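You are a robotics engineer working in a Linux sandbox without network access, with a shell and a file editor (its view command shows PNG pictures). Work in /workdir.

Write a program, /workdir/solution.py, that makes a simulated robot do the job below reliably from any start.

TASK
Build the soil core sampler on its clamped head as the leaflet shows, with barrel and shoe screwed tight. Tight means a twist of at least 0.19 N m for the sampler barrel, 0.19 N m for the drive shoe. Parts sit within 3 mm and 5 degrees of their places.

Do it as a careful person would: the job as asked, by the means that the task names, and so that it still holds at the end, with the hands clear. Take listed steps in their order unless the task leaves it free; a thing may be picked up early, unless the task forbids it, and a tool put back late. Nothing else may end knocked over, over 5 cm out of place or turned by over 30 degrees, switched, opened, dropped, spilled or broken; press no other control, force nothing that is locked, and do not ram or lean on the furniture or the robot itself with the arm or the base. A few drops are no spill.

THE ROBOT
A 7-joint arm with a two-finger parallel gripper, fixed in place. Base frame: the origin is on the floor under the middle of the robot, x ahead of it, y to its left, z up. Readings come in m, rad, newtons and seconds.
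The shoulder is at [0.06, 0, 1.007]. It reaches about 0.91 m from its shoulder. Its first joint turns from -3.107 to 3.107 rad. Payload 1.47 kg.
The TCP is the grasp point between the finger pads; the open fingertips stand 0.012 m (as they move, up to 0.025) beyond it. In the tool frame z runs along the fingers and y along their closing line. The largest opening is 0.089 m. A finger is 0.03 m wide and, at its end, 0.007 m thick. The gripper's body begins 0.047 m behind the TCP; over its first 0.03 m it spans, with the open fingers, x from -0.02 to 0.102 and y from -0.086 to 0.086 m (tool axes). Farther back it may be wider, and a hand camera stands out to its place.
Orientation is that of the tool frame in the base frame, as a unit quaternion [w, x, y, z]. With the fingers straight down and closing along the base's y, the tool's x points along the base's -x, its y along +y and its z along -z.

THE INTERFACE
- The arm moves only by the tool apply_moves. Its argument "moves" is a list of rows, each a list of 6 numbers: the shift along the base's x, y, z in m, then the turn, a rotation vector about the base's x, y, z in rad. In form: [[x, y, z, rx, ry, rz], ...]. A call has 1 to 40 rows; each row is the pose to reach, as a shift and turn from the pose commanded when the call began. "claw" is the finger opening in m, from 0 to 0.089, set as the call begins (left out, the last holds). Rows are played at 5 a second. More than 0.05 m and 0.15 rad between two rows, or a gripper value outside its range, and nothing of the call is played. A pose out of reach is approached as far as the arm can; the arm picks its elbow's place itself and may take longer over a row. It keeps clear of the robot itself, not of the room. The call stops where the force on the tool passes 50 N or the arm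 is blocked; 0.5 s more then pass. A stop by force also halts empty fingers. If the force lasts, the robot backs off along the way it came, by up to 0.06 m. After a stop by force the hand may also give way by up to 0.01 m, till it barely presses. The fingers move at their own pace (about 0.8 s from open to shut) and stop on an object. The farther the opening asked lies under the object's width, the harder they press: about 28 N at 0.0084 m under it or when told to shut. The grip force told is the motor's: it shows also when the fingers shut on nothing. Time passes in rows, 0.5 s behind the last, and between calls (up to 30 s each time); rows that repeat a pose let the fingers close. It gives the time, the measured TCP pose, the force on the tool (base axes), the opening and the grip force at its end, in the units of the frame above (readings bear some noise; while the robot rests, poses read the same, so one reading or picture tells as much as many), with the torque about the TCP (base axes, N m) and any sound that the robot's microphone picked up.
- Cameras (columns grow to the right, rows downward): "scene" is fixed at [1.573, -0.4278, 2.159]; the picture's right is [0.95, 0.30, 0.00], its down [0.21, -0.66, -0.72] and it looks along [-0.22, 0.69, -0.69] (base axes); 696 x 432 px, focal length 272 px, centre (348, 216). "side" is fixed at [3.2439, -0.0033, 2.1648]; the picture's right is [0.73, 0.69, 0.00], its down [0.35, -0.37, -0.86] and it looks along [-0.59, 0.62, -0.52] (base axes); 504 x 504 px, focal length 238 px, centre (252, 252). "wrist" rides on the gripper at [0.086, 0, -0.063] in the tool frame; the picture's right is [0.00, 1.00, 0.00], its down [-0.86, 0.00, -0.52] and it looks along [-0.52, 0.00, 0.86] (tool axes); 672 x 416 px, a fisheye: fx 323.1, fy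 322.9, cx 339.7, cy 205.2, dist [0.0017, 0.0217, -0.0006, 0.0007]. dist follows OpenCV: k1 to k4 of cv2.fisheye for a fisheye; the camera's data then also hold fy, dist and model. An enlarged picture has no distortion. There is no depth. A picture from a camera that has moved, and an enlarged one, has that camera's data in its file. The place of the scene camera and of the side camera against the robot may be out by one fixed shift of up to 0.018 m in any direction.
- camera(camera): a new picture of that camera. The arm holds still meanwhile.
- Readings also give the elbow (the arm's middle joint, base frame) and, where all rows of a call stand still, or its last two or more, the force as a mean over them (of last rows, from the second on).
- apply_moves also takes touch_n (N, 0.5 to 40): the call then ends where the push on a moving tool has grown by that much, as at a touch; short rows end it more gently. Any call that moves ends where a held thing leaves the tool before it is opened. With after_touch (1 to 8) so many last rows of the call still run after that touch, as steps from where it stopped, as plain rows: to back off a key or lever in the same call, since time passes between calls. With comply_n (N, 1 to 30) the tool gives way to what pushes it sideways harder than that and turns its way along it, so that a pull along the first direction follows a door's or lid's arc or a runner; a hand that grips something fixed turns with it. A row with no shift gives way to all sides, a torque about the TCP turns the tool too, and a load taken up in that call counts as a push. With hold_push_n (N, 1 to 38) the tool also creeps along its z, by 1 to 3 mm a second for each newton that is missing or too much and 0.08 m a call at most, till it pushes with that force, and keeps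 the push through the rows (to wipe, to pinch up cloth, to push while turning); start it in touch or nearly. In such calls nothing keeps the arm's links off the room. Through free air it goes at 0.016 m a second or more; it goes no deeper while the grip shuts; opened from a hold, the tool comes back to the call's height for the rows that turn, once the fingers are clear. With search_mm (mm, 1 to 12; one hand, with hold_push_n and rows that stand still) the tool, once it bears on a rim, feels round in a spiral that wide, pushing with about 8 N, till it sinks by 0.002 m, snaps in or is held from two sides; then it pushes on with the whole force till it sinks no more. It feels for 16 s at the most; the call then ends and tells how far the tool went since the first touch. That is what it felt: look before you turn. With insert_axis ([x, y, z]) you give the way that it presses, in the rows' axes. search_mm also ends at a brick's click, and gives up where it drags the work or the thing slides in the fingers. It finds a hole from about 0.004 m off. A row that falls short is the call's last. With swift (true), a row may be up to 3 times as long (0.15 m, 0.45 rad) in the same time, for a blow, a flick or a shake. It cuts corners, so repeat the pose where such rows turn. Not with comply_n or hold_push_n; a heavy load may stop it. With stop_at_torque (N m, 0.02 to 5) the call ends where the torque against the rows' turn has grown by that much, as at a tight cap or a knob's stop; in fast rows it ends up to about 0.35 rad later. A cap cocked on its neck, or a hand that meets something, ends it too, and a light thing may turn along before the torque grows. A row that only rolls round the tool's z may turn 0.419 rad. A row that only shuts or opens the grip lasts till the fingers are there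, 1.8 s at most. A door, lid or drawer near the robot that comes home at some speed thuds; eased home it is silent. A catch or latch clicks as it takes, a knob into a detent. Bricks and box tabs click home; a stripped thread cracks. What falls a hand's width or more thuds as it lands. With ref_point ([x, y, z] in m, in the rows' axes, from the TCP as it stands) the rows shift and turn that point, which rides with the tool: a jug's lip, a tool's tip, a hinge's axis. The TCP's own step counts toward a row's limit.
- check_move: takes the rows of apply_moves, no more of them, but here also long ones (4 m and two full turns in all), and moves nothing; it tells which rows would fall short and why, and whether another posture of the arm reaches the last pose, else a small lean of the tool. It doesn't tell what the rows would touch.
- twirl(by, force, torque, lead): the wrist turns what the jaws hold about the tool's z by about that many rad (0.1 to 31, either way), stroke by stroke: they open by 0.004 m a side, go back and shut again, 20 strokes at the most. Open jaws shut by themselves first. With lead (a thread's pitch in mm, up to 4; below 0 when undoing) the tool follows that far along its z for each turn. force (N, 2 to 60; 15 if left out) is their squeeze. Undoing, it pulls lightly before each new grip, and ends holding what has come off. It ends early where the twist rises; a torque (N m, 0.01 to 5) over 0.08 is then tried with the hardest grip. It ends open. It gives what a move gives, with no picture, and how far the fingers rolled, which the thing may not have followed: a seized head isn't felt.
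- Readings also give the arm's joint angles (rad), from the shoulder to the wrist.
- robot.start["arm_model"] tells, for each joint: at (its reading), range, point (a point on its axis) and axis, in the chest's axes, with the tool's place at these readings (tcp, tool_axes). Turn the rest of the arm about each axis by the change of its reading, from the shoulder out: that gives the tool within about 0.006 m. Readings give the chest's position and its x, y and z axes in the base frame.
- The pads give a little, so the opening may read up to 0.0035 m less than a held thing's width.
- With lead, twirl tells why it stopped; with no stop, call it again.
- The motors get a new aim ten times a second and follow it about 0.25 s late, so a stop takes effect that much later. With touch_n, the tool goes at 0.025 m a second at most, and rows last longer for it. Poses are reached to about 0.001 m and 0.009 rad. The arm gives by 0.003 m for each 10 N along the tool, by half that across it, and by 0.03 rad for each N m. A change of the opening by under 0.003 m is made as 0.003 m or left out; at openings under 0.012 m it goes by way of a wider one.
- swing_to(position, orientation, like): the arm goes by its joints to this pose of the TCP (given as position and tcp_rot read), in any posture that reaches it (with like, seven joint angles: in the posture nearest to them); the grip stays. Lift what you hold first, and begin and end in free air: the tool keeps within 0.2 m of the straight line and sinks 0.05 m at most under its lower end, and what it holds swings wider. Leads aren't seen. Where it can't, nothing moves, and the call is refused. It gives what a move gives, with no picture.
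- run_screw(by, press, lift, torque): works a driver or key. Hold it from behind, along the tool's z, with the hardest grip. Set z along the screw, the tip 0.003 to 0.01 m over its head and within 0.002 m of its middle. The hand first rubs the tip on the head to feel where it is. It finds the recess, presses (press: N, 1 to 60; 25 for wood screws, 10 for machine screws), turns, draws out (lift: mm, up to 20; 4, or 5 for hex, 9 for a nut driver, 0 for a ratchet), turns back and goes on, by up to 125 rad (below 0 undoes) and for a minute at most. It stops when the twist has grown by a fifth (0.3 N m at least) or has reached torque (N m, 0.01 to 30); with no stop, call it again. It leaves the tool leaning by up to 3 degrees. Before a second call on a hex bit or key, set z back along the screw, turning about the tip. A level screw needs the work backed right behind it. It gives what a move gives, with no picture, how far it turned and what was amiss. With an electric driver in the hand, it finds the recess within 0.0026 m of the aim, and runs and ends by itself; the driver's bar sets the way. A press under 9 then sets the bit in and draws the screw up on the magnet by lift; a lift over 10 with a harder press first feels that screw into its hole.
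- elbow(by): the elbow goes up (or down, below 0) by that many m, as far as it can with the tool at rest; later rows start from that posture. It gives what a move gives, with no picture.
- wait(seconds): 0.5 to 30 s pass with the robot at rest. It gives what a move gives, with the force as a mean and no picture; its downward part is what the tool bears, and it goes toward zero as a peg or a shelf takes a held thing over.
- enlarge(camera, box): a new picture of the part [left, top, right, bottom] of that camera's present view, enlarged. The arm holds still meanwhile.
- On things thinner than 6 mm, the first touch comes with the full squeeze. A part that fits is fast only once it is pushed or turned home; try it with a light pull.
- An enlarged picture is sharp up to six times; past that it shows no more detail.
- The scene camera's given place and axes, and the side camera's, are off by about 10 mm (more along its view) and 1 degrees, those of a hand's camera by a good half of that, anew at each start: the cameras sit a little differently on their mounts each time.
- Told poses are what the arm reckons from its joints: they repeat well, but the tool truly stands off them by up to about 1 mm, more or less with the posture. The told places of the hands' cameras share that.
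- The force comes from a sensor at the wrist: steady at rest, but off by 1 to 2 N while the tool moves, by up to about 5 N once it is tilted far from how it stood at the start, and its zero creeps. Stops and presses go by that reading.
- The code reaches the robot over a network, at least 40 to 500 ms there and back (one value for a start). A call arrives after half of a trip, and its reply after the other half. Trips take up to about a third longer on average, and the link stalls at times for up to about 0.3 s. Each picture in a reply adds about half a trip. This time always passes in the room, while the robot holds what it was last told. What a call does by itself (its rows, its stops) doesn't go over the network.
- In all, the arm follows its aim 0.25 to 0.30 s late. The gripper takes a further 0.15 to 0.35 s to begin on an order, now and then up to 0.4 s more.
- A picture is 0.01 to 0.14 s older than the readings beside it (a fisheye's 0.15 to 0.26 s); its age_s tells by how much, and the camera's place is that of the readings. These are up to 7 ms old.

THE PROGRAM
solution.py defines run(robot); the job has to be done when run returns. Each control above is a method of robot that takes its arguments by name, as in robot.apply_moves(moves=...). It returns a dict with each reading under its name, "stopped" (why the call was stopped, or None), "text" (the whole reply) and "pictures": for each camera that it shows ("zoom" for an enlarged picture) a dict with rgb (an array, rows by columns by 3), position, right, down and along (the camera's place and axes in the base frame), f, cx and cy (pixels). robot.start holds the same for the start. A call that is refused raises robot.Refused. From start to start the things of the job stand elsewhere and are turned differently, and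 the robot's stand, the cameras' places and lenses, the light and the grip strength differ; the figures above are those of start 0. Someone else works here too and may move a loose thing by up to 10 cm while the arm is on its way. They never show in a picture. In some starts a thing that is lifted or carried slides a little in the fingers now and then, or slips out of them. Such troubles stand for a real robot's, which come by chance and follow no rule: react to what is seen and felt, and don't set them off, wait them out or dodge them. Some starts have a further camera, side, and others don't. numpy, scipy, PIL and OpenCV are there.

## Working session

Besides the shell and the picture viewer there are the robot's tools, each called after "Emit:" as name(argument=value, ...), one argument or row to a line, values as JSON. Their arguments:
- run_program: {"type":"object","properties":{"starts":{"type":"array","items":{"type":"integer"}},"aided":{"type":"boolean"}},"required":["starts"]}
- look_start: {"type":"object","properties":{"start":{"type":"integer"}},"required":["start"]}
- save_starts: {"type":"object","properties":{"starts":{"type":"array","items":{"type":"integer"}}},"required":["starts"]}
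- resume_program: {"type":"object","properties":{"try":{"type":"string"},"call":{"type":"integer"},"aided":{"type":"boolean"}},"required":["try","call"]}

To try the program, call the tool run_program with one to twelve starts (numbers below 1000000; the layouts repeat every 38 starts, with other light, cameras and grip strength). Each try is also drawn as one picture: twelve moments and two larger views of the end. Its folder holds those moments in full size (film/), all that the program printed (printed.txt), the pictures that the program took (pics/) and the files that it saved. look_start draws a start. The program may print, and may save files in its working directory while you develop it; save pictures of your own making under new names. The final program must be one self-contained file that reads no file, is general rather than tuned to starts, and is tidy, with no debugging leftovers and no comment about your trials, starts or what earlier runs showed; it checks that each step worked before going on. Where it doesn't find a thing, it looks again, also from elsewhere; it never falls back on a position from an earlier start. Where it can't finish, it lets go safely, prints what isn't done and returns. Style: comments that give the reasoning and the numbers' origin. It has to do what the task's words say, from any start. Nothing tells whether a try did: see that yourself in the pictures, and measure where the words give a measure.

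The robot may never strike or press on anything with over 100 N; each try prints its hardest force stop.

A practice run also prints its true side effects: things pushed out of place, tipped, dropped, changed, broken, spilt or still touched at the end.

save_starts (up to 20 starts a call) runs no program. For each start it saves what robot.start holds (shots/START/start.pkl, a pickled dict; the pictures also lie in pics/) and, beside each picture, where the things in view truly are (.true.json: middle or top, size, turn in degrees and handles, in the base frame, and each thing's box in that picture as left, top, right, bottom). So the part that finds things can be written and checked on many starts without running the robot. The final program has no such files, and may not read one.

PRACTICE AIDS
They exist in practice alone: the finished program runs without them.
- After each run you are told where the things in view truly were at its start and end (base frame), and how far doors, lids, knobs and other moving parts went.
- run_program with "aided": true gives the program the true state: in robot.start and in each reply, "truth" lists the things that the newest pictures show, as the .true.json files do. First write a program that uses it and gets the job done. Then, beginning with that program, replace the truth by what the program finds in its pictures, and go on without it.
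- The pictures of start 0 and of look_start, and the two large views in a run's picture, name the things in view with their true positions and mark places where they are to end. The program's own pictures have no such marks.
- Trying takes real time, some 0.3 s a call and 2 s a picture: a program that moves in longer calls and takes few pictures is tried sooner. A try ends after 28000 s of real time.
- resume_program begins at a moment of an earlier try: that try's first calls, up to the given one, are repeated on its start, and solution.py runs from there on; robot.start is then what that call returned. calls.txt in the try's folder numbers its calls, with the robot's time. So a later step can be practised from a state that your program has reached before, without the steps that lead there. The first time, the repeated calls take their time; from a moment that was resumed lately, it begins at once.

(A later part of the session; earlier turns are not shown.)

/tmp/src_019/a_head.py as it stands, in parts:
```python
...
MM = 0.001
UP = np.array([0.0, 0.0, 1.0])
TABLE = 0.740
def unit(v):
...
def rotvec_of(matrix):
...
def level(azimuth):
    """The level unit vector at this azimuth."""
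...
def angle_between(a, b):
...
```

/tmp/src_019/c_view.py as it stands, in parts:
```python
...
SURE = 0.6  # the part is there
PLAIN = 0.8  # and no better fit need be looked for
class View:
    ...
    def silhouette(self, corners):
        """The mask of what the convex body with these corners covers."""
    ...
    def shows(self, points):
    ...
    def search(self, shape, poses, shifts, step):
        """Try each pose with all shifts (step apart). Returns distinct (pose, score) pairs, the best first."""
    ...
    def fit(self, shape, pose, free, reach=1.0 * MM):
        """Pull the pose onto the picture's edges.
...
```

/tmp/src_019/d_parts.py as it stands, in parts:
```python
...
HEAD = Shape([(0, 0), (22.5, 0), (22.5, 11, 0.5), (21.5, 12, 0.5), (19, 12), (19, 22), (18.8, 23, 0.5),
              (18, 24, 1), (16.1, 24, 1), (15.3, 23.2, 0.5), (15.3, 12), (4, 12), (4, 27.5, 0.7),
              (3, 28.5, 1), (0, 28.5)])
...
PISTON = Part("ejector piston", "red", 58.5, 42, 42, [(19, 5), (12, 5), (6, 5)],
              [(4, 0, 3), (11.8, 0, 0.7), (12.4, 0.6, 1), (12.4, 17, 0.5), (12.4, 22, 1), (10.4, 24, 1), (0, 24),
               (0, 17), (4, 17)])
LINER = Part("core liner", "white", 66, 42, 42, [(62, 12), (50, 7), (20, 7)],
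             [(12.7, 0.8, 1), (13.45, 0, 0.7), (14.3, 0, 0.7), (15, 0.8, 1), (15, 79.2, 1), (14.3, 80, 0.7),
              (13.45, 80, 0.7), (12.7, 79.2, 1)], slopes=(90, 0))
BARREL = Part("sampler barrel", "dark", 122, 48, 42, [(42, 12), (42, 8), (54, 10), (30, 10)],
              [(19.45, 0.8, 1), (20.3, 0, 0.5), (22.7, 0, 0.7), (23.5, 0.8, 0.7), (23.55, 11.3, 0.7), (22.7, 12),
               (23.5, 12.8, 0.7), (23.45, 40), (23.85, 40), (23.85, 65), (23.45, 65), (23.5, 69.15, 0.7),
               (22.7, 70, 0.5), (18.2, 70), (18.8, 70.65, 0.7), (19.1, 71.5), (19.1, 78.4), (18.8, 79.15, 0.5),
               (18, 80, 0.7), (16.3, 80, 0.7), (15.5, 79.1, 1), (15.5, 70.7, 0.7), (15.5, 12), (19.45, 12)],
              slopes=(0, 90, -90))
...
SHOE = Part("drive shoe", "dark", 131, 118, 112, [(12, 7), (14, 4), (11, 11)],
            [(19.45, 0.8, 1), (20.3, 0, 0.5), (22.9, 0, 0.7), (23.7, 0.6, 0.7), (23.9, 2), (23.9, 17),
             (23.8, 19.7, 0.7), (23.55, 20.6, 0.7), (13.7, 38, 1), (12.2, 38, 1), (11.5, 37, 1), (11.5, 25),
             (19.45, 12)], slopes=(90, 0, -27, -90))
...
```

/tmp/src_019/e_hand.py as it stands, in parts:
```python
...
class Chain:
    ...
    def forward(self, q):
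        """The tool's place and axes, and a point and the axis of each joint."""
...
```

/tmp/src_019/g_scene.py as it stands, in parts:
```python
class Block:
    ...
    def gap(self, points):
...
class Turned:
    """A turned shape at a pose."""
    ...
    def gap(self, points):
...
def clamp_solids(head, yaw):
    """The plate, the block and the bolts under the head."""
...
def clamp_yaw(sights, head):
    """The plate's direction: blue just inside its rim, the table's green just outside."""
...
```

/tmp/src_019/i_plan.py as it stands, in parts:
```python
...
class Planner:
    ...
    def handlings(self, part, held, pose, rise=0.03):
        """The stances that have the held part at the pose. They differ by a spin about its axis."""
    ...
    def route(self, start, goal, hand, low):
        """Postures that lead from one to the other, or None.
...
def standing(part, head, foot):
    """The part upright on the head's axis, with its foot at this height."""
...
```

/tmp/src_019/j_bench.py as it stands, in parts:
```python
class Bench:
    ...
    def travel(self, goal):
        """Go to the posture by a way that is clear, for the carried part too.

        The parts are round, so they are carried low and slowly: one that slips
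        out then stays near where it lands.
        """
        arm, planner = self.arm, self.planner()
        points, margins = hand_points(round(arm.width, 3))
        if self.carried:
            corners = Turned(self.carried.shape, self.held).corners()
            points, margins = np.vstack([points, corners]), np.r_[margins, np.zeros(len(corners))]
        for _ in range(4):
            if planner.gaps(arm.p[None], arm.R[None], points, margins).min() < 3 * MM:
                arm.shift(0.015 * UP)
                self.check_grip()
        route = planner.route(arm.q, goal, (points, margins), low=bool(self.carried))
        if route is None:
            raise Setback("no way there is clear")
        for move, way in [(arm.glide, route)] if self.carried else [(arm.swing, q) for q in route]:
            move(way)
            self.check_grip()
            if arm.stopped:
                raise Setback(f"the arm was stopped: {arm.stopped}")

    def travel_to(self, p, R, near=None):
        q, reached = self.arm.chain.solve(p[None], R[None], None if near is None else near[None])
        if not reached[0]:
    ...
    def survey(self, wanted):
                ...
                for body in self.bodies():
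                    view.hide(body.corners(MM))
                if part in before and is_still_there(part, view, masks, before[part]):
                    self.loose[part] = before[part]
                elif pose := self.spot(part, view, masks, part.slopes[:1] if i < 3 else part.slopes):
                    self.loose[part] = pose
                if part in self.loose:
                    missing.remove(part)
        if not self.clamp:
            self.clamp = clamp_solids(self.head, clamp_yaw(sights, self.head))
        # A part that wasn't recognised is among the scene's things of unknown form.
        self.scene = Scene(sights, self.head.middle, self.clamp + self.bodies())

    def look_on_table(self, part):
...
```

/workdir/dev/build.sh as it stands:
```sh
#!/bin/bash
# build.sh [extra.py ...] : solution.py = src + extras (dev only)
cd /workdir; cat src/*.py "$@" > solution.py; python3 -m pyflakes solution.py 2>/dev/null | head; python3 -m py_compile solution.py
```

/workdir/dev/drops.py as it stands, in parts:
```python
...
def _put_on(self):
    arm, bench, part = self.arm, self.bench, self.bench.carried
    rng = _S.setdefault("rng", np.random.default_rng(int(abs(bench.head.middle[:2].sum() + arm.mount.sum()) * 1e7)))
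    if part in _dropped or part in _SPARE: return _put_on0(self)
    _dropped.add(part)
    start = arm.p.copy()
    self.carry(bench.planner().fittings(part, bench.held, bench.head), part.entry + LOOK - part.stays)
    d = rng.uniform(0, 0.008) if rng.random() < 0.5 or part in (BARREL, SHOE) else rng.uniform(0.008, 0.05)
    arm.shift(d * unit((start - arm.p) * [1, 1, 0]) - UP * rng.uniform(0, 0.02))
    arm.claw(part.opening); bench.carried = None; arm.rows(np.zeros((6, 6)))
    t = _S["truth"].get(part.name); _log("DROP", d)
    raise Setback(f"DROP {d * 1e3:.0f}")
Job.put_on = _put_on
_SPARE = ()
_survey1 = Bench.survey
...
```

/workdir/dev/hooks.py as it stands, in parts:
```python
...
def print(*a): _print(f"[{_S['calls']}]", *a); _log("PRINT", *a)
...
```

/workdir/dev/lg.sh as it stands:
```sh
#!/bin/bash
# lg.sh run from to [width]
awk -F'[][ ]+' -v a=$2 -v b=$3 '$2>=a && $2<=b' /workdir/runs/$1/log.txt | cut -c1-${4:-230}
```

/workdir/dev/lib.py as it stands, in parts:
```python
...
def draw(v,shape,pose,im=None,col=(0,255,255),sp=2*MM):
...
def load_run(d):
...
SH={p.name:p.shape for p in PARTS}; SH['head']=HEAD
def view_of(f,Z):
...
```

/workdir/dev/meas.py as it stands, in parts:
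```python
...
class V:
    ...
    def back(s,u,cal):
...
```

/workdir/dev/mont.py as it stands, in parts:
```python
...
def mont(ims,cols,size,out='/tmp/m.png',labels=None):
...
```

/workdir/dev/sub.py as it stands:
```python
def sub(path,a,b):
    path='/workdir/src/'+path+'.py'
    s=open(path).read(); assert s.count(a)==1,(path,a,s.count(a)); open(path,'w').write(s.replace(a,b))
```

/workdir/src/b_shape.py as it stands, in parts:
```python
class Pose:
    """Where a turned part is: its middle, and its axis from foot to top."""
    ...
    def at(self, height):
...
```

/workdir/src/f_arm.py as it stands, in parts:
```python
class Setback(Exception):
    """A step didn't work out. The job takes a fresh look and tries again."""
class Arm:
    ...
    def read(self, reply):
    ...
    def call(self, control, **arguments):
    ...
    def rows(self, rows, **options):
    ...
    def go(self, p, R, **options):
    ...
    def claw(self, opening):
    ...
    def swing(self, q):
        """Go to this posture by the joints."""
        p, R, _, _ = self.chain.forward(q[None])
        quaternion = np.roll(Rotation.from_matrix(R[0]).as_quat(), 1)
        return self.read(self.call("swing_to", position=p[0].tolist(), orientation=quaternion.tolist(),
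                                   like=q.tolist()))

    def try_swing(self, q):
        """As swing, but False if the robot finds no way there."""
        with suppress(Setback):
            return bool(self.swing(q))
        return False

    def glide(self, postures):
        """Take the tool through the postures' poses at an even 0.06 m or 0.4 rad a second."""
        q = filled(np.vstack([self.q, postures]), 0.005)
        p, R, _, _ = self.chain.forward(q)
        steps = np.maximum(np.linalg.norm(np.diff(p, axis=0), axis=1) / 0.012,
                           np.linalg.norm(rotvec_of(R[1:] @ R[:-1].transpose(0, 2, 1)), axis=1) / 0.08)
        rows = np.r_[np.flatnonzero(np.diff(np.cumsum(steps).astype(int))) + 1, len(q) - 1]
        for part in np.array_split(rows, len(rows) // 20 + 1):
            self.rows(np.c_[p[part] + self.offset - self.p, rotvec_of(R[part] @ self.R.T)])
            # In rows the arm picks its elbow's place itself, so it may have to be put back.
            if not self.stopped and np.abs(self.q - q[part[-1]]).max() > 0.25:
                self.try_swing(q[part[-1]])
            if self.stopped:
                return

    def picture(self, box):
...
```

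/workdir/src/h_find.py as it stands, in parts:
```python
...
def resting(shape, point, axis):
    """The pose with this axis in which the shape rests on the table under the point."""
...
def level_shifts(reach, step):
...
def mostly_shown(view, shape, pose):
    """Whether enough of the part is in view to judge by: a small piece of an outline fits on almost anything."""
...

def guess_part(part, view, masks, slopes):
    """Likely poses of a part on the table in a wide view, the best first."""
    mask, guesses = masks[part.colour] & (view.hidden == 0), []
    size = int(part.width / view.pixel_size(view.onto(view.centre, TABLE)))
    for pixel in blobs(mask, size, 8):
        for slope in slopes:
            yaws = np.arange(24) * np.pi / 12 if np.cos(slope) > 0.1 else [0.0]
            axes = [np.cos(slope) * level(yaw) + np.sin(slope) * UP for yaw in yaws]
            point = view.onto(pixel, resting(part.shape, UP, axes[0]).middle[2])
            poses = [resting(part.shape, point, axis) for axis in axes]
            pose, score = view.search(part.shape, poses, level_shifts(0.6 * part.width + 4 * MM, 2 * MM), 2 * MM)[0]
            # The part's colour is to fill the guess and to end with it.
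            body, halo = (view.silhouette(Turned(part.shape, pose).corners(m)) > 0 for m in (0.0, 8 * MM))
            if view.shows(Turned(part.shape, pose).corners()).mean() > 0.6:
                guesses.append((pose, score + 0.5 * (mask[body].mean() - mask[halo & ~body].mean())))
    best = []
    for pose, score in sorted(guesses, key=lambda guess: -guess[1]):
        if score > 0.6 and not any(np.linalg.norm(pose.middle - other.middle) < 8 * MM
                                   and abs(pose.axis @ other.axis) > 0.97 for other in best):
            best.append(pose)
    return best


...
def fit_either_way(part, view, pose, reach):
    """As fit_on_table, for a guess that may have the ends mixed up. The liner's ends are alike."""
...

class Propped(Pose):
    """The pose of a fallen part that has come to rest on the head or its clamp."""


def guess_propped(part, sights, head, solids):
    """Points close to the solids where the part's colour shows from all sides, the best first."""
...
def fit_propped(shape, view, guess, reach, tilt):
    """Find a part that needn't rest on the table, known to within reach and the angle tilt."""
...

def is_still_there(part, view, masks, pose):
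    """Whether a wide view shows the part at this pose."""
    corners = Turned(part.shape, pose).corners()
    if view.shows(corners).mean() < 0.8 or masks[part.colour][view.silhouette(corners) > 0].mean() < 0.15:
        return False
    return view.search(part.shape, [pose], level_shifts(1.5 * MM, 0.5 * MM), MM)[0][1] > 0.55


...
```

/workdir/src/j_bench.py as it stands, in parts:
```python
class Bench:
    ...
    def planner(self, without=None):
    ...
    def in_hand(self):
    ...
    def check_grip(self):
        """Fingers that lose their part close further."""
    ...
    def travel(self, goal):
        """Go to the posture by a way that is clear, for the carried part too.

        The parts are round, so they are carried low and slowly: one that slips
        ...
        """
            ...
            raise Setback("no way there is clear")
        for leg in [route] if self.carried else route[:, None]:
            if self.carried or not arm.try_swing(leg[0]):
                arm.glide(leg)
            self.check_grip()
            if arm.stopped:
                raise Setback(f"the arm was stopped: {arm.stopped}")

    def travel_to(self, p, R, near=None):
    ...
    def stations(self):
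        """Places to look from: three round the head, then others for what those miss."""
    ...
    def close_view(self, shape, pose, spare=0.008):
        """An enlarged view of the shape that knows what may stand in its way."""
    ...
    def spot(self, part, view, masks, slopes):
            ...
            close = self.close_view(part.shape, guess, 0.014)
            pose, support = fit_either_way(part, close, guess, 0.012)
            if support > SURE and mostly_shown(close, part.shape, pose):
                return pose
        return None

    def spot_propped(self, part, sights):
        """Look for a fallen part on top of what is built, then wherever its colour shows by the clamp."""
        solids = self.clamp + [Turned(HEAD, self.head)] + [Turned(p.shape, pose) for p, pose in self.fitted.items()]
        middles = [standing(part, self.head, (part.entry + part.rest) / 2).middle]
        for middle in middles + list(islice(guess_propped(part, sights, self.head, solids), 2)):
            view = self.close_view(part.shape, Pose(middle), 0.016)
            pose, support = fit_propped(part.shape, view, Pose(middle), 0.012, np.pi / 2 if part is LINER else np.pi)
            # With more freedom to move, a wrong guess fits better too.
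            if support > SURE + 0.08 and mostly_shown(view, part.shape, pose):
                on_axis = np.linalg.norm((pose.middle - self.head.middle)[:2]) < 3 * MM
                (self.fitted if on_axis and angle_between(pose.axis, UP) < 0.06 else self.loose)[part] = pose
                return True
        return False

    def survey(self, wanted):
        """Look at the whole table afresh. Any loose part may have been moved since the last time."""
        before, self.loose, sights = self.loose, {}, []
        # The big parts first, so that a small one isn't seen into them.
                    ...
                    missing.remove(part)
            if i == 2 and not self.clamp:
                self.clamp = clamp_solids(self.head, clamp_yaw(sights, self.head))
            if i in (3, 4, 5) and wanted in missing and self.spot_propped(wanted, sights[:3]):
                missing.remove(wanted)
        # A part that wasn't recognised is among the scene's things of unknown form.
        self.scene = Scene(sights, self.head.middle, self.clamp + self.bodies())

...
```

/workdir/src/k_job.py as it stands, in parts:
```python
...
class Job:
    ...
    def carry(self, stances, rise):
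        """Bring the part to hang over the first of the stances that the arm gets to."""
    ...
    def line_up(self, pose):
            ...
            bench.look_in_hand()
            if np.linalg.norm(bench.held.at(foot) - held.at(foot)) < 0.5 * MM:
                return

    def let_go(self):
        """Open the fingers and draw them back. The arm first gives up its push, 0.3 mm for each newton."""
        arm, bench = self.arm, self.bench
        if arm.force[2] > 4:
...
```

```bash
cd /workdir && python3 - <<'E'
exec(open('dev/sub.py').read())
# --- arm
sub('f_arm','''        """Go to this posture by the joints."""
        p, R, _, _ = self.chain.forward(q[None])
        quaternion = np.roll(Rotation.from_matrix(R[0]).as_quat(), 1)
        return self.read(self.call("swing_to", position=p[0].tolist(), orientation=quaternion.tolist(),
                                   like=q.tolist()))

    def try_swing(self, q):
        """As swing, but False if the robot finds no way there."""
        with suppress(Setback):
            return bool(self.swing(q))
        return False
''','''        """Go to this posture by the joints. If the robot finds no way, the tool goes straight to its pose."""
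        (p,), (R,), _, _ = self.chain.forward(q[None])
        quaternion = np.roll(Rotation.from_matrix(R).as_quat(), 1)
        try:
            self.read(self.call("swing_to", position=p.tolist(), orientation=quaternion.tolist(), like=q.tolist()))
        except Setback:
            self.go(p + self.offset, R)
''')
sub('f_arm','''            self.rows(np.c_[p[part] + self.offset - self.p, rotvec_of(R[part] @ self.R.T)])
            # In rows the arm picks its elbow's place itself, so it may have to be put back.
            if not self.stopped and np.abs(self.q - q[part[-1]]).max() > 0.25:
                self.try_swing(q[part[-1]])
            if self.stopped:
                return
''','''            # In rows the arm picks its posture itself. It would wind up a wrist that is
            # nearly straight, so short swings go there. Elsewhere the elbow may have to be put back.
            swings = part[::-4][::-1]
            if np.abs(q[part, 5]).min() > 0.3:
                self.rows(np.c_[p[part] + self.offset - self.p, rotvec_of(R[part] @ self.R.T)])
                swings = part[-1:] if np.abs(self.q - q[part[-1]]).max() > 0.25 else []
            for i in swings:
                if not self.stopped:
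                    self.swing(q[i])
            if self.stopped:
                return
''')
sub('j_bench','''        for leg in [route] if self.carried else route[:, None]:
            if self.carried or not arm.try_swing(leg[0]):
                arm.glide(leg)
            self.check_grip()
            if arm.stopped:
                raise Setback(f"the arm was stopped: {arm.stopped}")
''','''        for move, way in [(arm.glide, route)] if self.carried else [(arm.swing, q) for q in route]:
            move(way)
            self.check_grip()
            if arm.stopped:
                raise Setback(f"the arm was stopped: {arm.stopped}")
        if np.abs(arm.q - goal).max() > 0.5 or np.linalg.norm(arm.p - arm.chain.forward(goal[None])[0]) > 0.01:
            raise Setback("the arm can't get there")
''')
sub('k_job','''            if np.linalg.norm(bench.held.at(foot) - held.at(foot)) < 0.5 * MM:
                return
''','''            if np.linalg.norm(bench.held.at(foot) - held.at(foot)) < 0.5 * MM:
                break
        now = bench.in_hand()
        if np.linalg.norm(now.at(foot) - pose.at(foot)) > 2.5 * MM or angle_between(now.axis, pose.axis) > 0.06:
            raise Setback("it can't be lined up")
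''')
# --- finding
sub('h_find','''def guess_part(part, view, masks, slopes):''','''def axes_at(slope):
    """Axes all round at this slope, 15 degrees apart."""
    yaws = np.arange(24) * np.pi / 12 if np.cos(slope) > 0.1 else [0.0]
    return [np.cos(slope) * level(yaw) + np.sin(slope) * UP for yaw in yaws]


def guess_part(part, view, masks, slopes):''')
sub('h_find','''        for slope in slopes:
            yaws = np.arange(24) * np.pi / 12 if np.cos(slope) > 0.1 else [0.0]
            axes = [np.cos(slope) * level(yaw) + np.sin(slope) * UP for yaw in yaws]
''','''        for axes in map(axes_at, slopes):
''')
sub('h_find','''class Propped(Pose):''','''def fit_any_way(part, view, guess, slopes):
    """Check a guess from a wide view, which is too coarse to tell for sure how a small part lies."""
    fits = [fit_either_way(part, view, guess, 0.012)]
    if fits[0][1] < PLAIN and len(slopes) > 1:
        poses = [resting(part.shape, guess.middle, axis) for slope in slopes for axis in axes_at(slope)]
        found = view.search(part.shape, poses, level_shifts(0.012, 1.5 * MM), 1.5 * MM)
        fits += [fit_either_way(part, view, pose, 4 * MM) for pose, _ in found[:3]]
    return max(fits, key=lambda fit: fit[1])


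class Propped(Pose):''')
sub('j_bench','fit_either_way(part, close, guess, 0.012)','fit_any_way(part, close, guess, slopes)')
sub('h_find','''def is_still_there(part, view, masks, pose):
    """Whether a wide view shows the part at this pose."""
    corners = Turned(part.shape, pose).corners()
    if view.shows(corners).mean() < 0.8 or masks[part.colour][view.silhouette(corners) > 0].mean() < 0.15:
        return False
''','''def find_propped(part, views, middle):
    """The pose near the middle on which two of the views agree, or None.

    With so much freedom to move, an outline fits on the rings of other parts in any one view.
    """
    for view in views:
        pose, support = fit_propped(part.shape, view, Pose(middle), 0.012, np.pi / 2 if part is LINER else np.pi)
        for other in [other for other in views if other is not view and support > SURE]:
            again, support_again = fit_propped(part.shape, other, pose, 6 * MM, 0.0)
            # Each view knows the distance least well, so the middle is where their lines of sight meet.
            sights = np.c_[unit(pose.middle - view.eye), unit(other.eye - again.middle)]
            depths = np.linalg.lstsq(sights, again.middle - pose.middle, rcond=None)[0]
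            miss = np.linalg.norm(sights @ depths - again.middle + pose.middle)
            if support_again > SURE and miss < 2 * MM and angle_between(pose.axis, again.axis) < 0.08:
                return Propped(pose.middle + depths[0] * sights[:, 0], pose.axis + again.axis)
    return None


def colour_share(part, view, masks, pose):
    """How much of its place in a wide view has the part's colour."""
    body = view.silhouette(Turned(part.shape, pose).corners()) > 0
    return masks[part.colour][body].sum() / max(body.sum(), 1)


def is_still_there(part, view, masks, pose):
    """Whether a wide view shows the part at this pose."""
    if view.shows(Turned(part.shape, pose).corners()).mean() < 0.8 or colour_share(part, view, masks, pose) < 0.15:
        return False
''')
s=open('src/j_bench.py').read()
a=s.index('    def spot_propped('); b=s.index('    def survey(')
s=s[:a]+'''    def spot_propped(self, part, sights):
        """Look for a fallen part on top of what is built, and wherever its colour shows by the clamp."""
        solids = self.clamp + [Turned(HEAD, self.head)] + [Turned(p.shape, pose) for p, pose in self.fitted.items()]
        middles = [standing(part, self.head, (part.entry + part.rest) / 2).middle,
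                   *islice(guess_propped(part, sights, self.head, solids), 2)]
        views = []
        for q in self.stations()[2::-1]:
            self.travel(q)
            views.append([self.close_view(part.shape, Pose(middle), 0.016) for middle in middles])
        for middle, same in zip(middles, zip(*views)):
            pose = find_propped(part, same, middle)
            if pose and np.mean([colour_share(part, *sight, pose) for sight in sights]) > 0.15:
                on_axis = np.linalg.norm((pose.middle - self.head.middle)[:2]) < 3 * MM
                (self.fitted if on_axis and angle_between(pose.axis, UP) < 0.06 else self.loose)[part] = pose
                return

'''+s[b:]
open('src/j_bench.py','w').write(s)
sub('j_bench','''            if i == 2 and not self.clamp:
                self.clamp = clamp_solids(self.head, clamp_yaw(sights, self.head))
            if i in (3, 4, 5) and wanted in missing and self.spot_propped(wanted, sights[:3]):
                missing.remove(wanted)
''','''        if not self.clamp:
            self.clamp = clamp_solids(self.head, clamp_yaw(sights, self.head))
        if wanted in missing:
            self.spot_propped(wanted, sights[:3])
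''')
E
python3 - <<'E'
exec(open('/workdir/dev/lib.py').read())
for run,ns in (('020_start77',(28,31,33,35,36)),('018_start44',(35,37,39,41,42,44))):
    F,Z=load_run('runs/'+run)
    for n in ns:
        f=[x for x in F if x['n']==n][0]; v=view_of(f,Z); t=time.time()
        pose,s=fit_any_way(PISTON,v,Pose(*f['guess']),PISTON.slopes)
        print(run,n,round(s,2),((pose.middle-f['truth']['centre'])*1e3).round(1),pose.axis.round(2),round(time.time()-t,1))
E
```

```text
020_start77 28 0.83 [-0.5 -0.6  0.4] [-0.94  0.35  0.  ] 0.9
020_start77 31 0.74 [-0.5  0.4  0. ] [-0.94  0.35 -0.  ] 1.0
020_start77 33 0.7 [-1.  -0.1 -0.5] [-0.94  0.35 -0.  ] 1.2
020_start77 35 0.57 [ 4.1 -1.5  0.5] [-0.35 -0.94  0.01] 1.6
020_start77 36 0.7 [-0.9 -0.  -0.5] [-0.94  0.35 -0.  ] 1.0
018_start44 35 0.84 [ 0.1  0.6 -0.1] [ 0.97  0.24 -0.  ] 1.1
018_start44 37 0.75 [0.1 0.5 0.8] [ 0.96  0.27 -0.01] 0.8
018_start44 39 0.77 [0.4 0.5 0.1] [0.97 0.23 0.  ] 1.0
018_start44 41 0.79 [0.4 0.5 0.1] [0.97 0.24 0.  ] 1.2
018_start44 42 0.76 [0.4 0.5 0.2] [0.97 0.24 0.  ] 0.9
018_start44 44 0.75 [-0.3  0.3  0.9] [ 0.96  0.27 -0.01] 1.1
```

```bash
cd /workdir && python3 - <<'E'
exec(open('dev/sub.py').read())
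sub('j_bench','''            if support > SURE and mostly_shown(close, part.shape, pose):
''','''            # From so far, a part on the clamp's plate looks just like one sunk into it.
            sunk = any(solid.gap(pose.middle) < min(part.shape.radius, part.shape.half) - 3 * MM for solid in self.clamp)
            if support > SURE and mostly_shown(close, part.shape, pose) and not sunk:
''')
s=open('dev/drops.py').read()
s=s.replace('''    start = arm.p.copy()
''','''    start = arm.p.copy()
    if rng.random() < (0.8 if part in (LINER, BARREL) else 0.5):
        for _ in range(6):
            plate = bench.clamp[0]; xy = plate.middle + plate.axes @ [rng.choice([-1, 1]) * (0.03 + part.shape.radius + rng.uniform(0, 0.008)), rng.uniform(-0.02, 0.02), 0]
            st = bench.planner().handlings(part, bench.held, Pose([*xy[:2], TABLE + 0.02 + part.shape.half]))
            if st:
                self.carry(st, 0.0); arm.claw(part.opening); bench.carried = None; arm.rows(np.zeros((6, 6)))
                raise Setback("DROP plate")
''').replace("or part in (BARREL, SHOE)","or part in (BARREL, SHOE, LINER)").replace("rng.uniform(0, 0.008) if","rng.uniform(0, 0.004 if part is LINER else 0.008) if")
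open('dev/drops.py','w').write(s)
E
dev/build.sh dev/hooks.py dev/drops.py
```

```text
(no output)
```

Emit:
run_program(
  starts=[80,81,82,83,84,85,86,87],
  aided=true,
)

```text
start 80: the program ran to its end; ended at 248 s after 163 calls; force stops 0; side effects: none; picture: runs/021_start80/film.png
truly, at the start (base frame, m): ejector piston middle [0.676, 0.371, 0.752], turned -39.0 degrees; core liner middle [0.704, 0.258, 0.78], turned -13.0 degrees; core catcher middle [0.533, 0.246, 0.748], turned -27.0 degrees; sampler barrel middle [0.804, 0.185, 0.763], turned 65.0 degrees; drive shoe middle [0.743, 0.083, 0.759], turned 135.0 degrees
truly, at the end (base frame, m): ejector piston middle [0.581, 0.293, 0.76], turned -112.0 degrees; core liner middle [0.704, 0.258, 0.78], turned -13.0 degrees; core catcher middle [0.533, 0.246, 0.748], turned -27.0 degrees; sampler barrel middle [0.804, 0.185, 0.763], turned 65.0 degrees; drive shoe middle [0.743, 0.083, 0.759], turned 135.0 degrees
[68] ejector piston: DROP plate
[100]   true [-44.0, 27.0, 20.0] tilt 0 found ('Pose', False, [86.5, 365.4, -7.6], 90)
[102] ejector piston: the fingers can't get at it
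[114]   true [-44.0, 27.0, 20.0] tilt 0 found ('Pose', False, [86.5, 365.4, -7.6], 90)
[116] ejector piston: the fingers can't get at it
[129]   true [-44.0, 27.0, 20.0] tilt 0 found ('Pose', False, [86.5, 365.4, -7.6], 90)
[131] ejector piston: the fingers can't get at it
[144]   true [-44.0, 27.0, 20.0] tilt 0 found ('Pose', False, [86.5, 365.4, -7.6], 90)
[146] ejector piston: the fingers can't get at it
[158]   true [-44.0, 27.0, 20.0] tilt 0 found ('Pose', False, [86.5, 365.4, -7.6], 90)
[160] ejector piston: the fingers can't get at it
[163] Not done: ejector piston, core liner, sampler barrel, core catcher, drive shoe
t=247.4 calls=163 pics=56 cpu=67

start 81: the program ran to its end; ended at 1057 s after 605 calls; force stops 0; side effects: none; picture: runs/021_start81/film.png
truly, at the start (base frame, m): ejector piston middle [0.5, 0.243, 0.752], turned -176.0 degrees; core liner middle [0.301, 0.412, 0.78], turned 89.0 degrees; core catcher middle [0.523, 0.377, 0.748], turned -117.0 degrees; sampler barrel middle [0.603, 0.103, 0.763], turned 110.0 degrees; drive shoe middle [0.592, 0.438, 0.759], turned -53.0 degrees; leaflet middle [0.782, 0.484, 0.873], turned -45.0 degrees
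truly, at the end (base frame, m): core liner middle [0.52, 0.301, 0.822], turned 24.0 degrees; core catcher middle [0.52, 0.3, 0.863], turned -67.0 degrees; sampler barrel middle [0.52, 0.301, 0.822], turned 7.0 degrees; drive shoe middle [0.52, 0.301, 0.871], turned -65.0 degrees
[65] ejector piston: DROP plate
[129]   true [-50.0, 16.0, 20.0] tilt 0 found ('Propped', False, [-0.9, 1.8, -1.1], 0)
[153] ejector piston: in place
[179] core liner: DROP 4
[233]   true [-13.0, 13.0, 96.0] tilt 29 found ('Propped', False, [-1.2, 2.0, -1.8], 29)
[261] core liner: in place
[286] sampler barrel: DROP plate
[299]   true [60.0, -78.0, 24.0] tilt 90 found ('Pose', False, [-0.0, 1.1, -1.3], 90)
[350] sampler barrel: in place
[376] core catcher: DROP 18
[388]   true [-94.0, 71.0, 9.0] tilt 177 found ('Pose', False, [-1.6, 3.2, -2.0], 180)
[428]   true [-113.0, 95.0, 15.0] tilt 90 found ('Pose', False, [-0.9, 1.0, 0.2], 90)
[460]   true [-138.0, 98.0, 8.0] tilt 0 found ('Pose', False, [-1.5, 1.9, 1.0], 0)
[490] core catcher: in place
[515] drive shoe: DROP 2
[566]   true [2.0, -4.0, 135.0] tilt 10 found ('Propped', False, [-0.5, 2.8, 0.5], 10)
[603] drive shoe: in place
t=1056.9 calls=605 pics=211 cpu=241

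start 82: the program ran to its end; ended at 1212 s after 537 calls; force stops 0; side effects: none; picture: runs/021_start82/film.png
truly, at the start (base frame, m): ejector piston middle [0.431, 0.316, 0.752], turned -17.0 degrees; core liner middle [0.48, 0.392, 0.78], turned -27.0 degrees; core catcher middle [0.503, 0.194, 0.748], turned 119.0 degrees; sampler barrel middle [0.699, 0.134, 0.763], turned -113.0 degrees; drive shoe middle [0.626, 0.194, 0.759], turned -136.0 degrees
truly, at the end (base frame, m): core liner middle [0.555, 0.265, 0.822], turned -81.0 degrees; core catcher middle [0.555, 0.265, 0.863], turned 4.0 degrees; sampler barrel middle [0.555, 0.265, 0.822], turned -146.0 degrees; drive shoe middle [0.555, 0.265, 0.871], turned -100.0 degrees
[63] ejector piston: DROP 1
[108]   true [-1.0, 0.0, 54.0] tilt 0 found ('Propped', True, [0.5, 0.1, -0.3], 1)
[109] ejector piston: in place
[134] core liner: DROP plate
[147]   true [40.0, -31.0, 48.0] tilt 0 found ('Pose', False, [4.8, -2.7, -8.2], 0)
[177] core liner: in place
[210] sampler barrel: DROP 0
[263]   true [-1.0, -1.0, 88.0] tilt 0 found ('Propped', True, [0.9, 0.4, -0.2], 1)
[274] sampler barrel: in place
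[299] core catcher: DROP 29
[311]   true [-100.0, -108.0, 8.0] tilt 180 found ('Pose', False, [0.0, -0.2, -0.6], 180)
[346]   true [-115.0, 100.0, 15.0] tilt 90 found ('Pose', False, [0.6, 1.0, 0.1], 90)
[378]   true [-139.0, 99.0, 8.0] tilt 0 found ('Pose', False, [-0.5, 0.2, 2.3], 1)
[405] core catcher: in place
[436] drive shoe: DROP 5
[452]   true [251.0, -135.0, 22.0] tilt 119 found ('Pose', False, [0.3, -0.7, -0.3], 119)
[483]   true [-125.0, 97.0, 24.0] tilt 90 found ('Pose', False, [4.9, 2.5, 0.2], 90)
[535] drive shoe: in place
t=1211.3 calls=537 pics=168 cpu=239

start 83: the program ran to its end; ended at 1046 s after 559 calls; force stops 0; side effects: none; picture: runs/021_start83/film.png
truly, at the start (base frame, m): ejector piston middle [0.489, 0.464, 0.752], turned 44.0 degrees; core liner middle [0.448, 0.426, 0.78], turned -2.0 degrees; core catcher middle [0.339, 0.427, 0.748], turned 120.0 degrees; sampler barrel middle [0.65, 0.245, 0.763], turned 41.0 degrees; drive shoe middle [0.622, 0.432, 0.759], turned -155.0 degrees
truly, at the end (base frame, m): core liner middle [0.555, 0.336, 0.822], turned -49.0 degrees; core catcher middle [0.555, 0.337, 0.863], turned -125.0 degrees; sampler barrel middle [0.555, 0.336, 0.822], turned -121.0 degrees; drive shoe middle [0.555, 0.336, 0.871], turned 172.0 degrees
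[71] ejector piston: DROP plate
[89]   true [-81.0, 40.0, 12.0] tilt 90 found ('Pose', False, [-1.5, 0.5, -0.4], 90)
[121]   true [-119.0, 20.0, 12.0] tilt 90 found ('Pose', False, [0.1, 0.8, 1.6], 90)
[157] ejector piston: in place
[185] core liner: DROP plate
[199]   true [42.0, -24.0, 48.0] tilt 0 found ('Pose', False, [-0.9, 2.1, -2.7], 0)
[230] core liner: in place
[254] sampler barrel: it can't be made out in the fingers
[290] sampler barrel: DROP 1
[345]   true [1.0, -0.0, 88.0] tilt 0 found ('Propped', True, [-1.4, 0.4, -3.0], 0)
[356] sampler barrel: in place
[384] core catcher: DROP plate
[402]   true [-59.0, 43.0, 14.0] tilt 68 found ('Pose', False, [-0.9, 0.8, 0.5], 69)
[436] core catcher: in place
[463] drive shoe: DROP 6
[523]   true [1.0, -0.0, 137.0] tilt 0 found ('Propped', False, [-2.3, 3.5, 2.2], 0)
[557] drive shoe: in place
t=1045.8 calls=559 pics=179 cpu=244

start 84: the program ran to its end; ended at 951 s after 535 calls; force stops 0; side effects: steer idler was pushed out of place; picture: runs/021_start84/film.png
truly, at the start (base frame, m): ejector piston middle [0.504, 0.152, 0.752], turned -168.0 degrees; core liner middle [0.272, 0.32, 0.78], turned -10.0 degrees; core catcher middle [0.316, 0.276, 0.748], turned -112.0 degrees; sampler barrel middle [0.487, 0.419, 0.763], turned 40.0 degrees; drive shoe middle [0.603, 0.186, 0.759], turned -108.0 degrees
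truly, at the end (base frame, m): core liner middle [0.485, 0.265, 0.822], turned -86.0 degrees; core catcher middle [0.485, 0.265, 0.863], turned -51.0 degrees; sampler barrel middle [0.484, 0.265, 0.822], turned 35.0 degrees; drive shoe middle [0.484, 0.265, 0.871], turned 147.0 degrees
[66] ejector piston: DROP plate
[129]   true [43.0, -28.0, 20.0] tilt 0 found ('Propped', False, [1.3, 0.3, 4.1], 0)
[151] ejector piston: in place
[177] core liner: DROP plate
[190]   true [-39.0, 27.0, 48.0] tilt 0 found ('Pose', False, [-0.7, 4.1, -6.9], 0)
[218] core liner: in place
[246] sampler barrel: DROP 6
[258]   true [16.0, 94.0, 24.0] tilt 90 found ('Pose', False, [1.0, 0.0, -0.9], 90)
[298] sampler barrel: in place
[326] core catcher: DROP plate
[388]   true [-42.0, 28.0, 16.0] tilt 0 found ('Propped', False, [1.7, -0.8, 1.3], 2)
[411] core catcher: in place
[437] drive shoe: DROP 2
[453]   true [200.0, -234.0, 22.0] tilt 119 found ('Pose', False, [1.4, -0.8, -0.2], 118)
[489]   true [74.0, -143.0, 24.0] tilt 90 found ('Pose', False, [5.7, 2.2, -0.4], 90)
[533] drive shoe: in place
t=951.4 calls=535 pics=196 cpu=160

start 85: the program ran to its end; ended at 216 s after 143 calls; force stops 0; side effects: none; picture: runs/021_start85/film.png
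truly, at the start (base frame, m): ejector piston middle [0.532, 0.119, 0.752], turned -142.0 degrees; core liner middle [0.598, 0.145, 0.78], turned -13.0 degrees; core catcher middle [0.523, 0.227, 0.748], turned 110.0 degrees; sampler barrel middle [0.696, 0.111, 0.763], turned -95.0 degrees; drive shoe middle [0.667, 0.313, 0.759], turned 132.0 degrees
truly, at the end (base frame, m): ejector piston middle [0.647, 0.105, 0.752], turned 161.0 degrees; core liner middle [0.598, 0.145, 0.78], turned -13.0 degrees; core catcher middle [0.523, 0.227, 0.748], turned 110.0 degrees; sampler barrel middle [0.699, 0.111, 0.763], turned -5.0 degrees; drive shoe middle [0.667, 0.313, 0.759], turned 132.0 degrees
[63] ejector piston: DROP 2
[81]   true [56.0, -125.0, 12.0] tilt 90 found ('Pose', False, [0.5, -0.1, -0.1], 90)
[83] ejector piston: the fingers can't get at it
[96]   true [56.0, -125.0, 12.0] tilt 90 found ('Pose', False, [0.5, -0.1, -0.1], 90)
[98] ejector piston: the fingers can't get at it
[110]   true [56.0, -125.0, 12.0] tilt 90 found ('Pose', False, [0.5, -0.1, -0.1], 90)
[112] ejector piston: the fingers can't get at it
[124]   true [56.0, -125.0, 12.0] tilt 90 found ('Pose', False, [0.5, -0.1, -0.1], 90)
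[126] ejector piston: the fingers can't get at it
[138]   true [56.0, -125.0, 12.0] tilt 90 found ('Pose', False, [0.5, -0.1, -0.1], 90)
[140] ejector piston: the fingers can't get at it
[143] Not done: ejector piston, core liner, sampler barrel, core catcher, drive shoe
t=215.6 calls=143 pics=50 cpu=67

start 86: the program ran to its end; ended at 1664 s after 754 calls; force stops 0; side effects: corer shoe on the floor; corer barrel was dropped, not set down; corer shoe was dropped, not set down; picture: runs/021_start86/film.png
truly, at the start (base frame, m): ejector piston middle [0.572, 0.315, 0.752], turned 88.0 degrees; core liner middle [0.628, 0.469, 0.78], turned 146.0 degrees; core catcher middle [0.523, 0.358, 0.748], turned 160.0 degrees; sampler barrel middle [0.655, 0.255, 0.763], turned 62.0 degrees; drive shoe middle [0.519, 0.5, 0.759], turned -38.0 degrees
truly, at the end (base frame, m): core liner middle [0.555, 0.406, 0.822], turned 96.0 degrees; core catcher middle [0.555, 0.406, 0.863], turned -173.0 degrees; sampler barrel middle [0.555, 0.407, 0.822], turned 2.0 degrees
[63] ejector piston: DROP plate
[133]   true [23.0, -44.0, 20.0] tilt 0 found ('Propped', False, [1.6, -0.4, 0.0], 0)
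[156] ejector piston: in place
[187] core liner: DROP plate
[200]   true [37.0, -32.0, 48.0] tilt 0 found ('Pose', False, [6.4, -2.6, -7.7], 0)
[230] core liner: in place
[261] sampler barrel: DROP 8
[274]   true [87.0, -70.0, 24.0] tilt 90 found ('Pose', False, [1.0, -0.4, -0.5], 90)
[321] sampler barrel: in place
[347] core catcher: DROP 8
[374]   true [-2.0, -1.0, 128.0] tilt 40 found ('Pose', False, [-38.8, 308.3, -113.0], 90)
[377] core catcher: the fingers can't get at it
[425]   true [-2.0, -1.0, 128.0] tilt 40 found ('Propped', False, [1.4, -0.6, 0.7], 40)
[450] core catcher: in place
[475] drive shoe: DROP 5
[526]   true [2890.0, -835.0, -718.0] tilt 119 found None
[530] drive shoe: it is nowhere to be seen
[582]   true [2890.0, -835.0, -718.0] tilt 119 found None
[586] drive shoe: it is nowhere to be seen
[636]   true [2890.0, -835.0, -718.0] tilt 119 found None
[640] drive shoe: it is nowhere to be seen
[691]   true [2890.0, -835.0, -718.0] tilt 119 found None
[695] drive shoe: it is nowhere to be seen
[747]   true [2890.0, -835.0, -718.0] tilt 119 found None
[751] drive shoe: it is nowhere to be seen
[754] Not done: drive shoe
t=1663.9 calls=754 pics=268 cpu=521

start 87: the program ran to its end; ended at 1236 s after 603 calls; force stops 0; side effects: none; picture: runs/021_start87/film.png
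truly, at the start (base frame, m): ejector piston middle [0.425, 0.188, 0.752], turned -123.0 degrees; core liner middle [0.313, 0.301, 0.78], turned 48.0 degrees; core catcher middle [0.551, 0.324, 0.748], turned -94.0 degrees; sampler barrel middle [0.528, 0.187, 0.763], turned 74.0 degrees; drive shoe middle [0.431, 0.365, 0.759], turned -30.0 degrees; leaflet middle [0.738, 0.394, 0.873], turned -42.0 degrees
truly, at the end (base frame, m): core catcher middle [0.484, 0.266, 0.863], turned -55.0 degrees; sampler barrel middle [0.484, 0.265, 0.822], turned -163.0 degrees; drive shoe middle [0.484, 0.265, 0.871], turned 25.0 degrees
[63] ejector piston: DROP 8
[76]   true [-37.0, -82.0, 12.0] tilt 0 found ('Pose', False, [0.3, -0.8, -0.3], 0)
[102] ejector piston: in place
[132] core liner: DROP plate
[144]   true [-47.0, 21.0, 48.0] tilt 0 found ('Pose', False, [0.3, -0.9, -3.0], 0)
[174] core liner: in place
[197] sampler barrel: there is no room to set it down
[215]   true [81.0, -139.0, 24.0] tilt 90 found ('Pose', False, [-0.7, 0.1, -0.4], 90)
[276] sampler barrel: in place
[306] core catcher: DROP 6
[348]   true [2.0, 2.0, 128.0] tilt 45 found ('Propped', False, [-0.5, -0.6, -0.0], 45)
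[374] core catcher: in place
[401] drive shoe: DROP 3
[416]   true [-23.0, 205.0, 23.0] tilt 90 found ('Pose', False, [-0.3, -1.0, 0.3], 90)
[418] drive shoe: the core catcher has come off
[435]   true [-21.0, 169.0, 14.0] tilt 69 found ('Pose', False, [0.4, -1.0, 0.4], 69)
[472]   true [81.0, -137.0, 15.0] tilt 90 found ('Pose', False, [-1.0, -3.0, -0.2], 90)
[507]   true [100.0, -200.0, 8.0] tilt 0 found ('Pose', False, [0.7, 0.4, 2.4], 0)
[537] core catcher: in place
[552]   true [-33.0, 212.0, 22.0] tilt 119 found ('Pose', False, [0.1, -1.1, -0.5], 118)
[601] drive shoe: in place
t=1236.1 calls=603 pics=173 cpu=178
```

```bash
cd /workdir; python3 - <<'E'
exec(open('/workdir/dev/lib.py').read())
ims=[]
for run,name,xy in (('021_start80','ejector piston',(0.667,0.658)),('021_start86','core catcher',(0.514,0.713))):
    F,Z=load_run('runs/'+run)
    f=[x for x in F if x['name']==name and x['support']>0.6 and np.linalg.norm(x['middle'][:2]-xy)<0.02]
    print(run,[(x['n'],round(x['support'],2),len(x['pixels'])) for x in f][:8]); f=f[0]
    v=view_of(f,Z); ims.append(draw(v,SH[name],Pose(f['middle'],f['axis'])))
    ims.append(cv2.imread(Z[f['n']-2]))
mont(ims,2,480)
E
dev/lg.sh 021_start83 244 262 200 | grep -v "travel<survey" | grep -v "direct " | grep -v "settle<" | awk '!/fit pic/ || c[$4 $5]++<3' | head -30; echo; dev/lg.sh 021_start87 188 200 200 | grep -v "travel<survey" | grep -v "settle<" | awk '!/fit pic/ || c[$4 $5]++<1' | awk '!/direct/ || d++<2' | head -24
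```

```text
021_start80 [(42, np.float64(0.61), 106), (42, np.float64(0.6), 120), (42, np.float64(0.61), 104)]
021_start86 [(126, np.float64(0.62), 144)]
[244  328.3] swing travel<travel_to<reach_for {} p [0.6605, 0.2546, 0.8346] F [0.0, -0.7, 1.1] T [0.12, -0.01, 0.0] w 0.062 q [0.426, 0.948, -0.014, 0.976, -0.037, 1.381, -0.284]
[245  328.3] fit pic73 locate<fit_on_table<fit_either_way sampler barrel sup 0.89 [0.6487 0.2454 0.7626] [ 0.76  0.65 -0.  ] moved [-1.1 -1.  -1.2] n 484 true-err [-1.3  0.4 -0.4] tilt 90
[245  328.3] fit pic73 locate<fit_on_table<fit_either_way sampler barrel sup 0.34 [0.6463 0.2435 0.7637] [-0.761 -0.649  0.005] moved [-0.2  0.3 -0.2] n 411 true-err [-3.7 -1.5  0.7] tilt 90
[245  328.3] fit pic73 locate<fit_on_table<fit_either_way sampler barrel sup 0.33 [0.6504 0.2469 0.7637] [-0.758 -0.652  0.013] moved [-0.1 -0.3 -0.2] n 411 true-err [0.4 1.9 0.7] tilt 90
[246  329.9] apply move_in<pick<bring {'n': 1, 'd': [-1.8, -1.5, -12.1, -3.8, 4.4, -4.0]} p [0.6586, 0.2529, 0.8222] F [0.4, -0.4, 0.8] T [0.08, 0.03, -0.01] w 0.062
[247  332.6] apply move_in<pick<bring {'n': 10, 'd': [-6.3, -5.2, -46.9, 5.3, 2.8, 5.7], 'touch_n': 4.0} p [0.6529, 0.2482, 0.7755] F [0.7, -0.5, 0.4] T [0.08, 0.08, -0.01] w 0.062
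[248  332.6] fit pic74 locate<fit_on_table<fit_either_way sampler barrel sup 0.88 [0.6491 0.2459 0.764 ] [0.76  0.65  0.005] moved [0.4 0.5 0.1] n 476 true-err [-0.9  0.9  1. ] tilt 90
[248  332.6] fit pic74 locate<fit_on_table<fit_either_way sampler barrel sup 0.39 [0.6483 0.2453 0.7636] [-0.761 -0.649  0.001] moved [-0.4 -0.1 -0.2] n 385 true-err [-1.7  0.3  0.6] tilt 90
[248  332.6] fit pic74 locate<fit_on_table<fit_either_way sampler barrel sup 0.35 [0.6464 0.2432 0.764 ] [-0.757 -0.653 -0.014] moved [0.9 0.2 0.1] n 382 true-err [-3.6 -1.8  1. ] tilt 90
[252  337.5] apply claw<pick<bring {'n': 2, 'd': [0.0, 0.0, 0.0, 0.0, 0.0, 0.0], 'claw': 0.037700000000000004} p [0.6535, 0.2487, 0.7761] F [0.6, -0.4, 0.7] T [0.08, 0.02, -0.01] w 0.0468
[253  338.7] apply pick<bring<advance {'n': 3, 'd': [0.0, 0.0, 18.0, 0.0, 0.0, 0.0]} p [0.6534, 0.2497, 0.7949] F [-0.1, 0.1, 2.5] T [0.28, 0.19, -0.03] w 0.0456
[254  338.7] fit pic75 look_in_hand<pick<bring sampler barrel sup 0.14 [0.6497 0.2474 0.7846] [ 0.759  0.651 -0.007] moved [-0.1 -0.1 -0.2] n 392 true-err [ 6.7  4.4 21.6] tilt 90
[254  338.7] fit pic75 locate<look_in_hand<pick sampler barrel sup 0.26 [0.6452 0.2439 0.7685] [ 0.756  0.65  -0.079] moved [-0.   0.1 -0. ] n 450 true-err [2.2 0.9 5.5] tilt 90
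[254  338.7] fit pic75 locate<look_in_hand<pick sampler barrel sup 0.30 [0.6437 0.2427 0.7655] [ 0.758  0.651 -0.036] moved [-0.4 -0.2 -0.2] n 468 true-err [ 0.7 -0.3  2.5] tilt 90
[254  338.7] fit pic75 locate<look_in_hand<pick sampler barrel sup 0.27 [0.6436 0.2426 0.7665] [ 0.757  0.65  -0.062] moved [ 0.1  0.3 -0.4] n 460 true-err [ 0.6 -0.4  3.5] tilt 90
[254  338.7] PRINT sampler barrel: it can't be made out in the fingers
[254  338.7] two_step sampler barrel cost 1.9 slant -79.7 mid [-2.4  0.  11.9] to [0.4144 0.3765 0.7639] [0.866 0.5   0.   ] cpu 8.8
[255  351.6] apply glide<travel<travel_to {'n': 19, 'd': [-135.9, 75.1, 120.3, 2.5, 1.6, -103.1]} p [0.6284, 0.2627, 0.8178] F [0.1, -0.4, 0.4] T [0.06, 0.0, -0.02] w 0.0336 stopped in row 4: the held
[256  353.2] apply back_out<make_safe<run {'n': 5, 'd': [8.0, 6.3, 59.1, 0.0, 0.0, 0.0]} p [0.6357, 0.2694, 0.8765] F [0.1, -0.3, 0.8] T [0.07, -0.01, -0.01] w 0.0376
[260  359.4] apply claw<survey<_survey {'n': 2, 'd': [0.0, 0.0, 0.0, 0.0, 0.0, 0.0], 'claw': 0.089} p [0.3818, 0.4038, 1.0519] F [1.2, 0.2, 1.2] T [-0.08, 0.2, 0.08] w 0.0888
[262  359.4] fit pic77 locate<fit_on_table<fit_either_way sampler barrel sup 0.64 [0.6164 0.2604 0.7639] [0.773 0.635 0.005] moved [-0.2  0.3  0.1] n 437 true-err [-0.6  0.4 -0.1] tilt 90
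[262  359.4] fit pic77 locate<fit_on_table<fit_either_way sampler barrel sup 0.63 [0.6164 0.2604 0.7639] [0.773 0.635 0.005] moved [-0.2  0.3  0.1] n 437 true-err [-0.6  0.4 -0.1] tilt 90
[262  359.4] fit pic77 locate<fit_on_table<fit_either_way sampler barrel sup 0.63 [0.6164 0.2604 0.764 ] [0.773 0.635 0.005] moved [ 0.6 -1.3  0.1] n 437 true-err [-0.6  0.4 -0. ] tilt 90

[188  308.4] swing travel<travel_to<reach_for {} p [0.5464, 0.1831, 0.8325] F [0.0, 0.1, -0.3] T [-0.02, 0.0, -0.01] w 0.0615 q [0.274, 0.482, 0.033, 1.768, 0.145, 1.114, -1.058]
[189  308.4] fit pic62 locate<fit_on_table<fit_either_way sampler barrel sup 0.81 [0.5274 0.1859 0.7633] [0.284 0.959 0.004] moved [-0.5 -0.4 -0.5] n 470 true-err [-0.6 -1.1  0.3] tilt 90
[190  310.8] apply move_in<pick<bring {'n': 1, 'd': [-3.8, 1.5, -11.2, 3.1, -0.9, -2.3]} p [0.5423, 0.1844, 0.8216] F [-0.2, -0.1, -0.2] T [0.0, -0.03, -0.01] w 0.0615
[191  313.6] apply move_in<pick<bring {'n': 10, 'd': [-11.6, 4.0, -46.7, 3.6, 2.2, -1.6], 'touch_n': 4.0} p [0.5308, 0.1888, 0.775] F [0.1, -0.2, 0.0] T [0.01, 0.0, -0.01] w 0.0615
[192  313.6] fit pic63 locate<fit_on_table<fit_either_way sampler barrel sup 0.89 [0.5278 0.1855 0.7638] [0.284 0.959 0.003] moved [-0.3 -0.4 -0. ] n 476 true-err [-0.2 -1.5  0.8] tilt 90
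[195  319.2] apply claw<pick<bring {'n': 2, 'd': [0.0, 0.0, 0.0, 0.0, 0.0, 0.0], 'claw': 0.037700000000000004} p [0.5312, 0.1875, 0.7753] F [0.4, 0.1, -0.3] T [-0.04, -0.02, 0.01] w 0.0467
[196  320.7] apply pick<bring<advance {'n': 3, 'd': [0.0, 0.0, 18.0, 0.0, 0.0, 0.0]} p [0.5309, 0.1878, 0.7929] F [-0.3, -0.2, -2.7] T [0.04, -0.04, -0.03] w 0.0467
[197  320.7] fit pic64 look_in_hand<pick<bring sampler barrel sup 0.88 [0.5278 0.1865 0.7815] [0.283 0.959 0.004] moved [-0.3 -0.   0.1] n 406 true-err [ 0.8 -0.5  0.5] tilt 90
[197  320.7] look_in_hand slant -90.2 mid [-1.9 -0.3 12. ] cpu 0.2
[197  320.7] PRINT sampler barrel: there is no room to set it down
[197  320.7] direct sampler barrel cost 1.9 slant -70.0 mid [-1.9  0.  12.3] q [0.21 0.69 0.   1.6  0.07 1.2  0.17] cpu 0.6
[197  320.7] direct sampler barrel cost 1.9 slant -70.0 mid [-1.9  0.  12.3] q [ 0.28  0.69 -0.01  1.6  -0.09  1.19 -0.2 ] cpu 0.2
[197  320.7] two_step sampler barrel cost 1.9 slant -90.2 mid [-1.9 -0.3 12. ] to [0.5645 0.1244 0.7639] [1. 0. 0.] cpu 7.0
[198  333.2] apply glide<travel<travel_to {'n': 18, 'd': [35.4, -63.6, 16.9, -232.0, -168.0, -1275.9]} p [0.5663, 0.1242, 0.8103] F [-0.3, 0.1, -2.7] T [-0.02, -0.06, -0.01] w 0.0467
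[199  334.6] swing glide<travel<travel_to {} p [0.5665, 0.1236, 0.8101] F [-0.2, 0.2, -2.2] T [-0.04, -0.05, -0.01] w 0.0467 q [0.239, 0.384, 0.002, 2.025, -0.003, 0.735, 0.241]
[200  334.6] fit pic65 look_in_hand<put_down<make_safe sampler barrel sup 0.81 [0.5647 0.1229 0.7979] [ 1.     0.001 -0.005] moved [-0.  0.  0.] n 406 true-err [-0.3 -1.1 -0.1] tilt 90
[200  334.6] look_in_hand slant -90.2 mid [-1.9 -0.3 12. ] cpu 0.1
```

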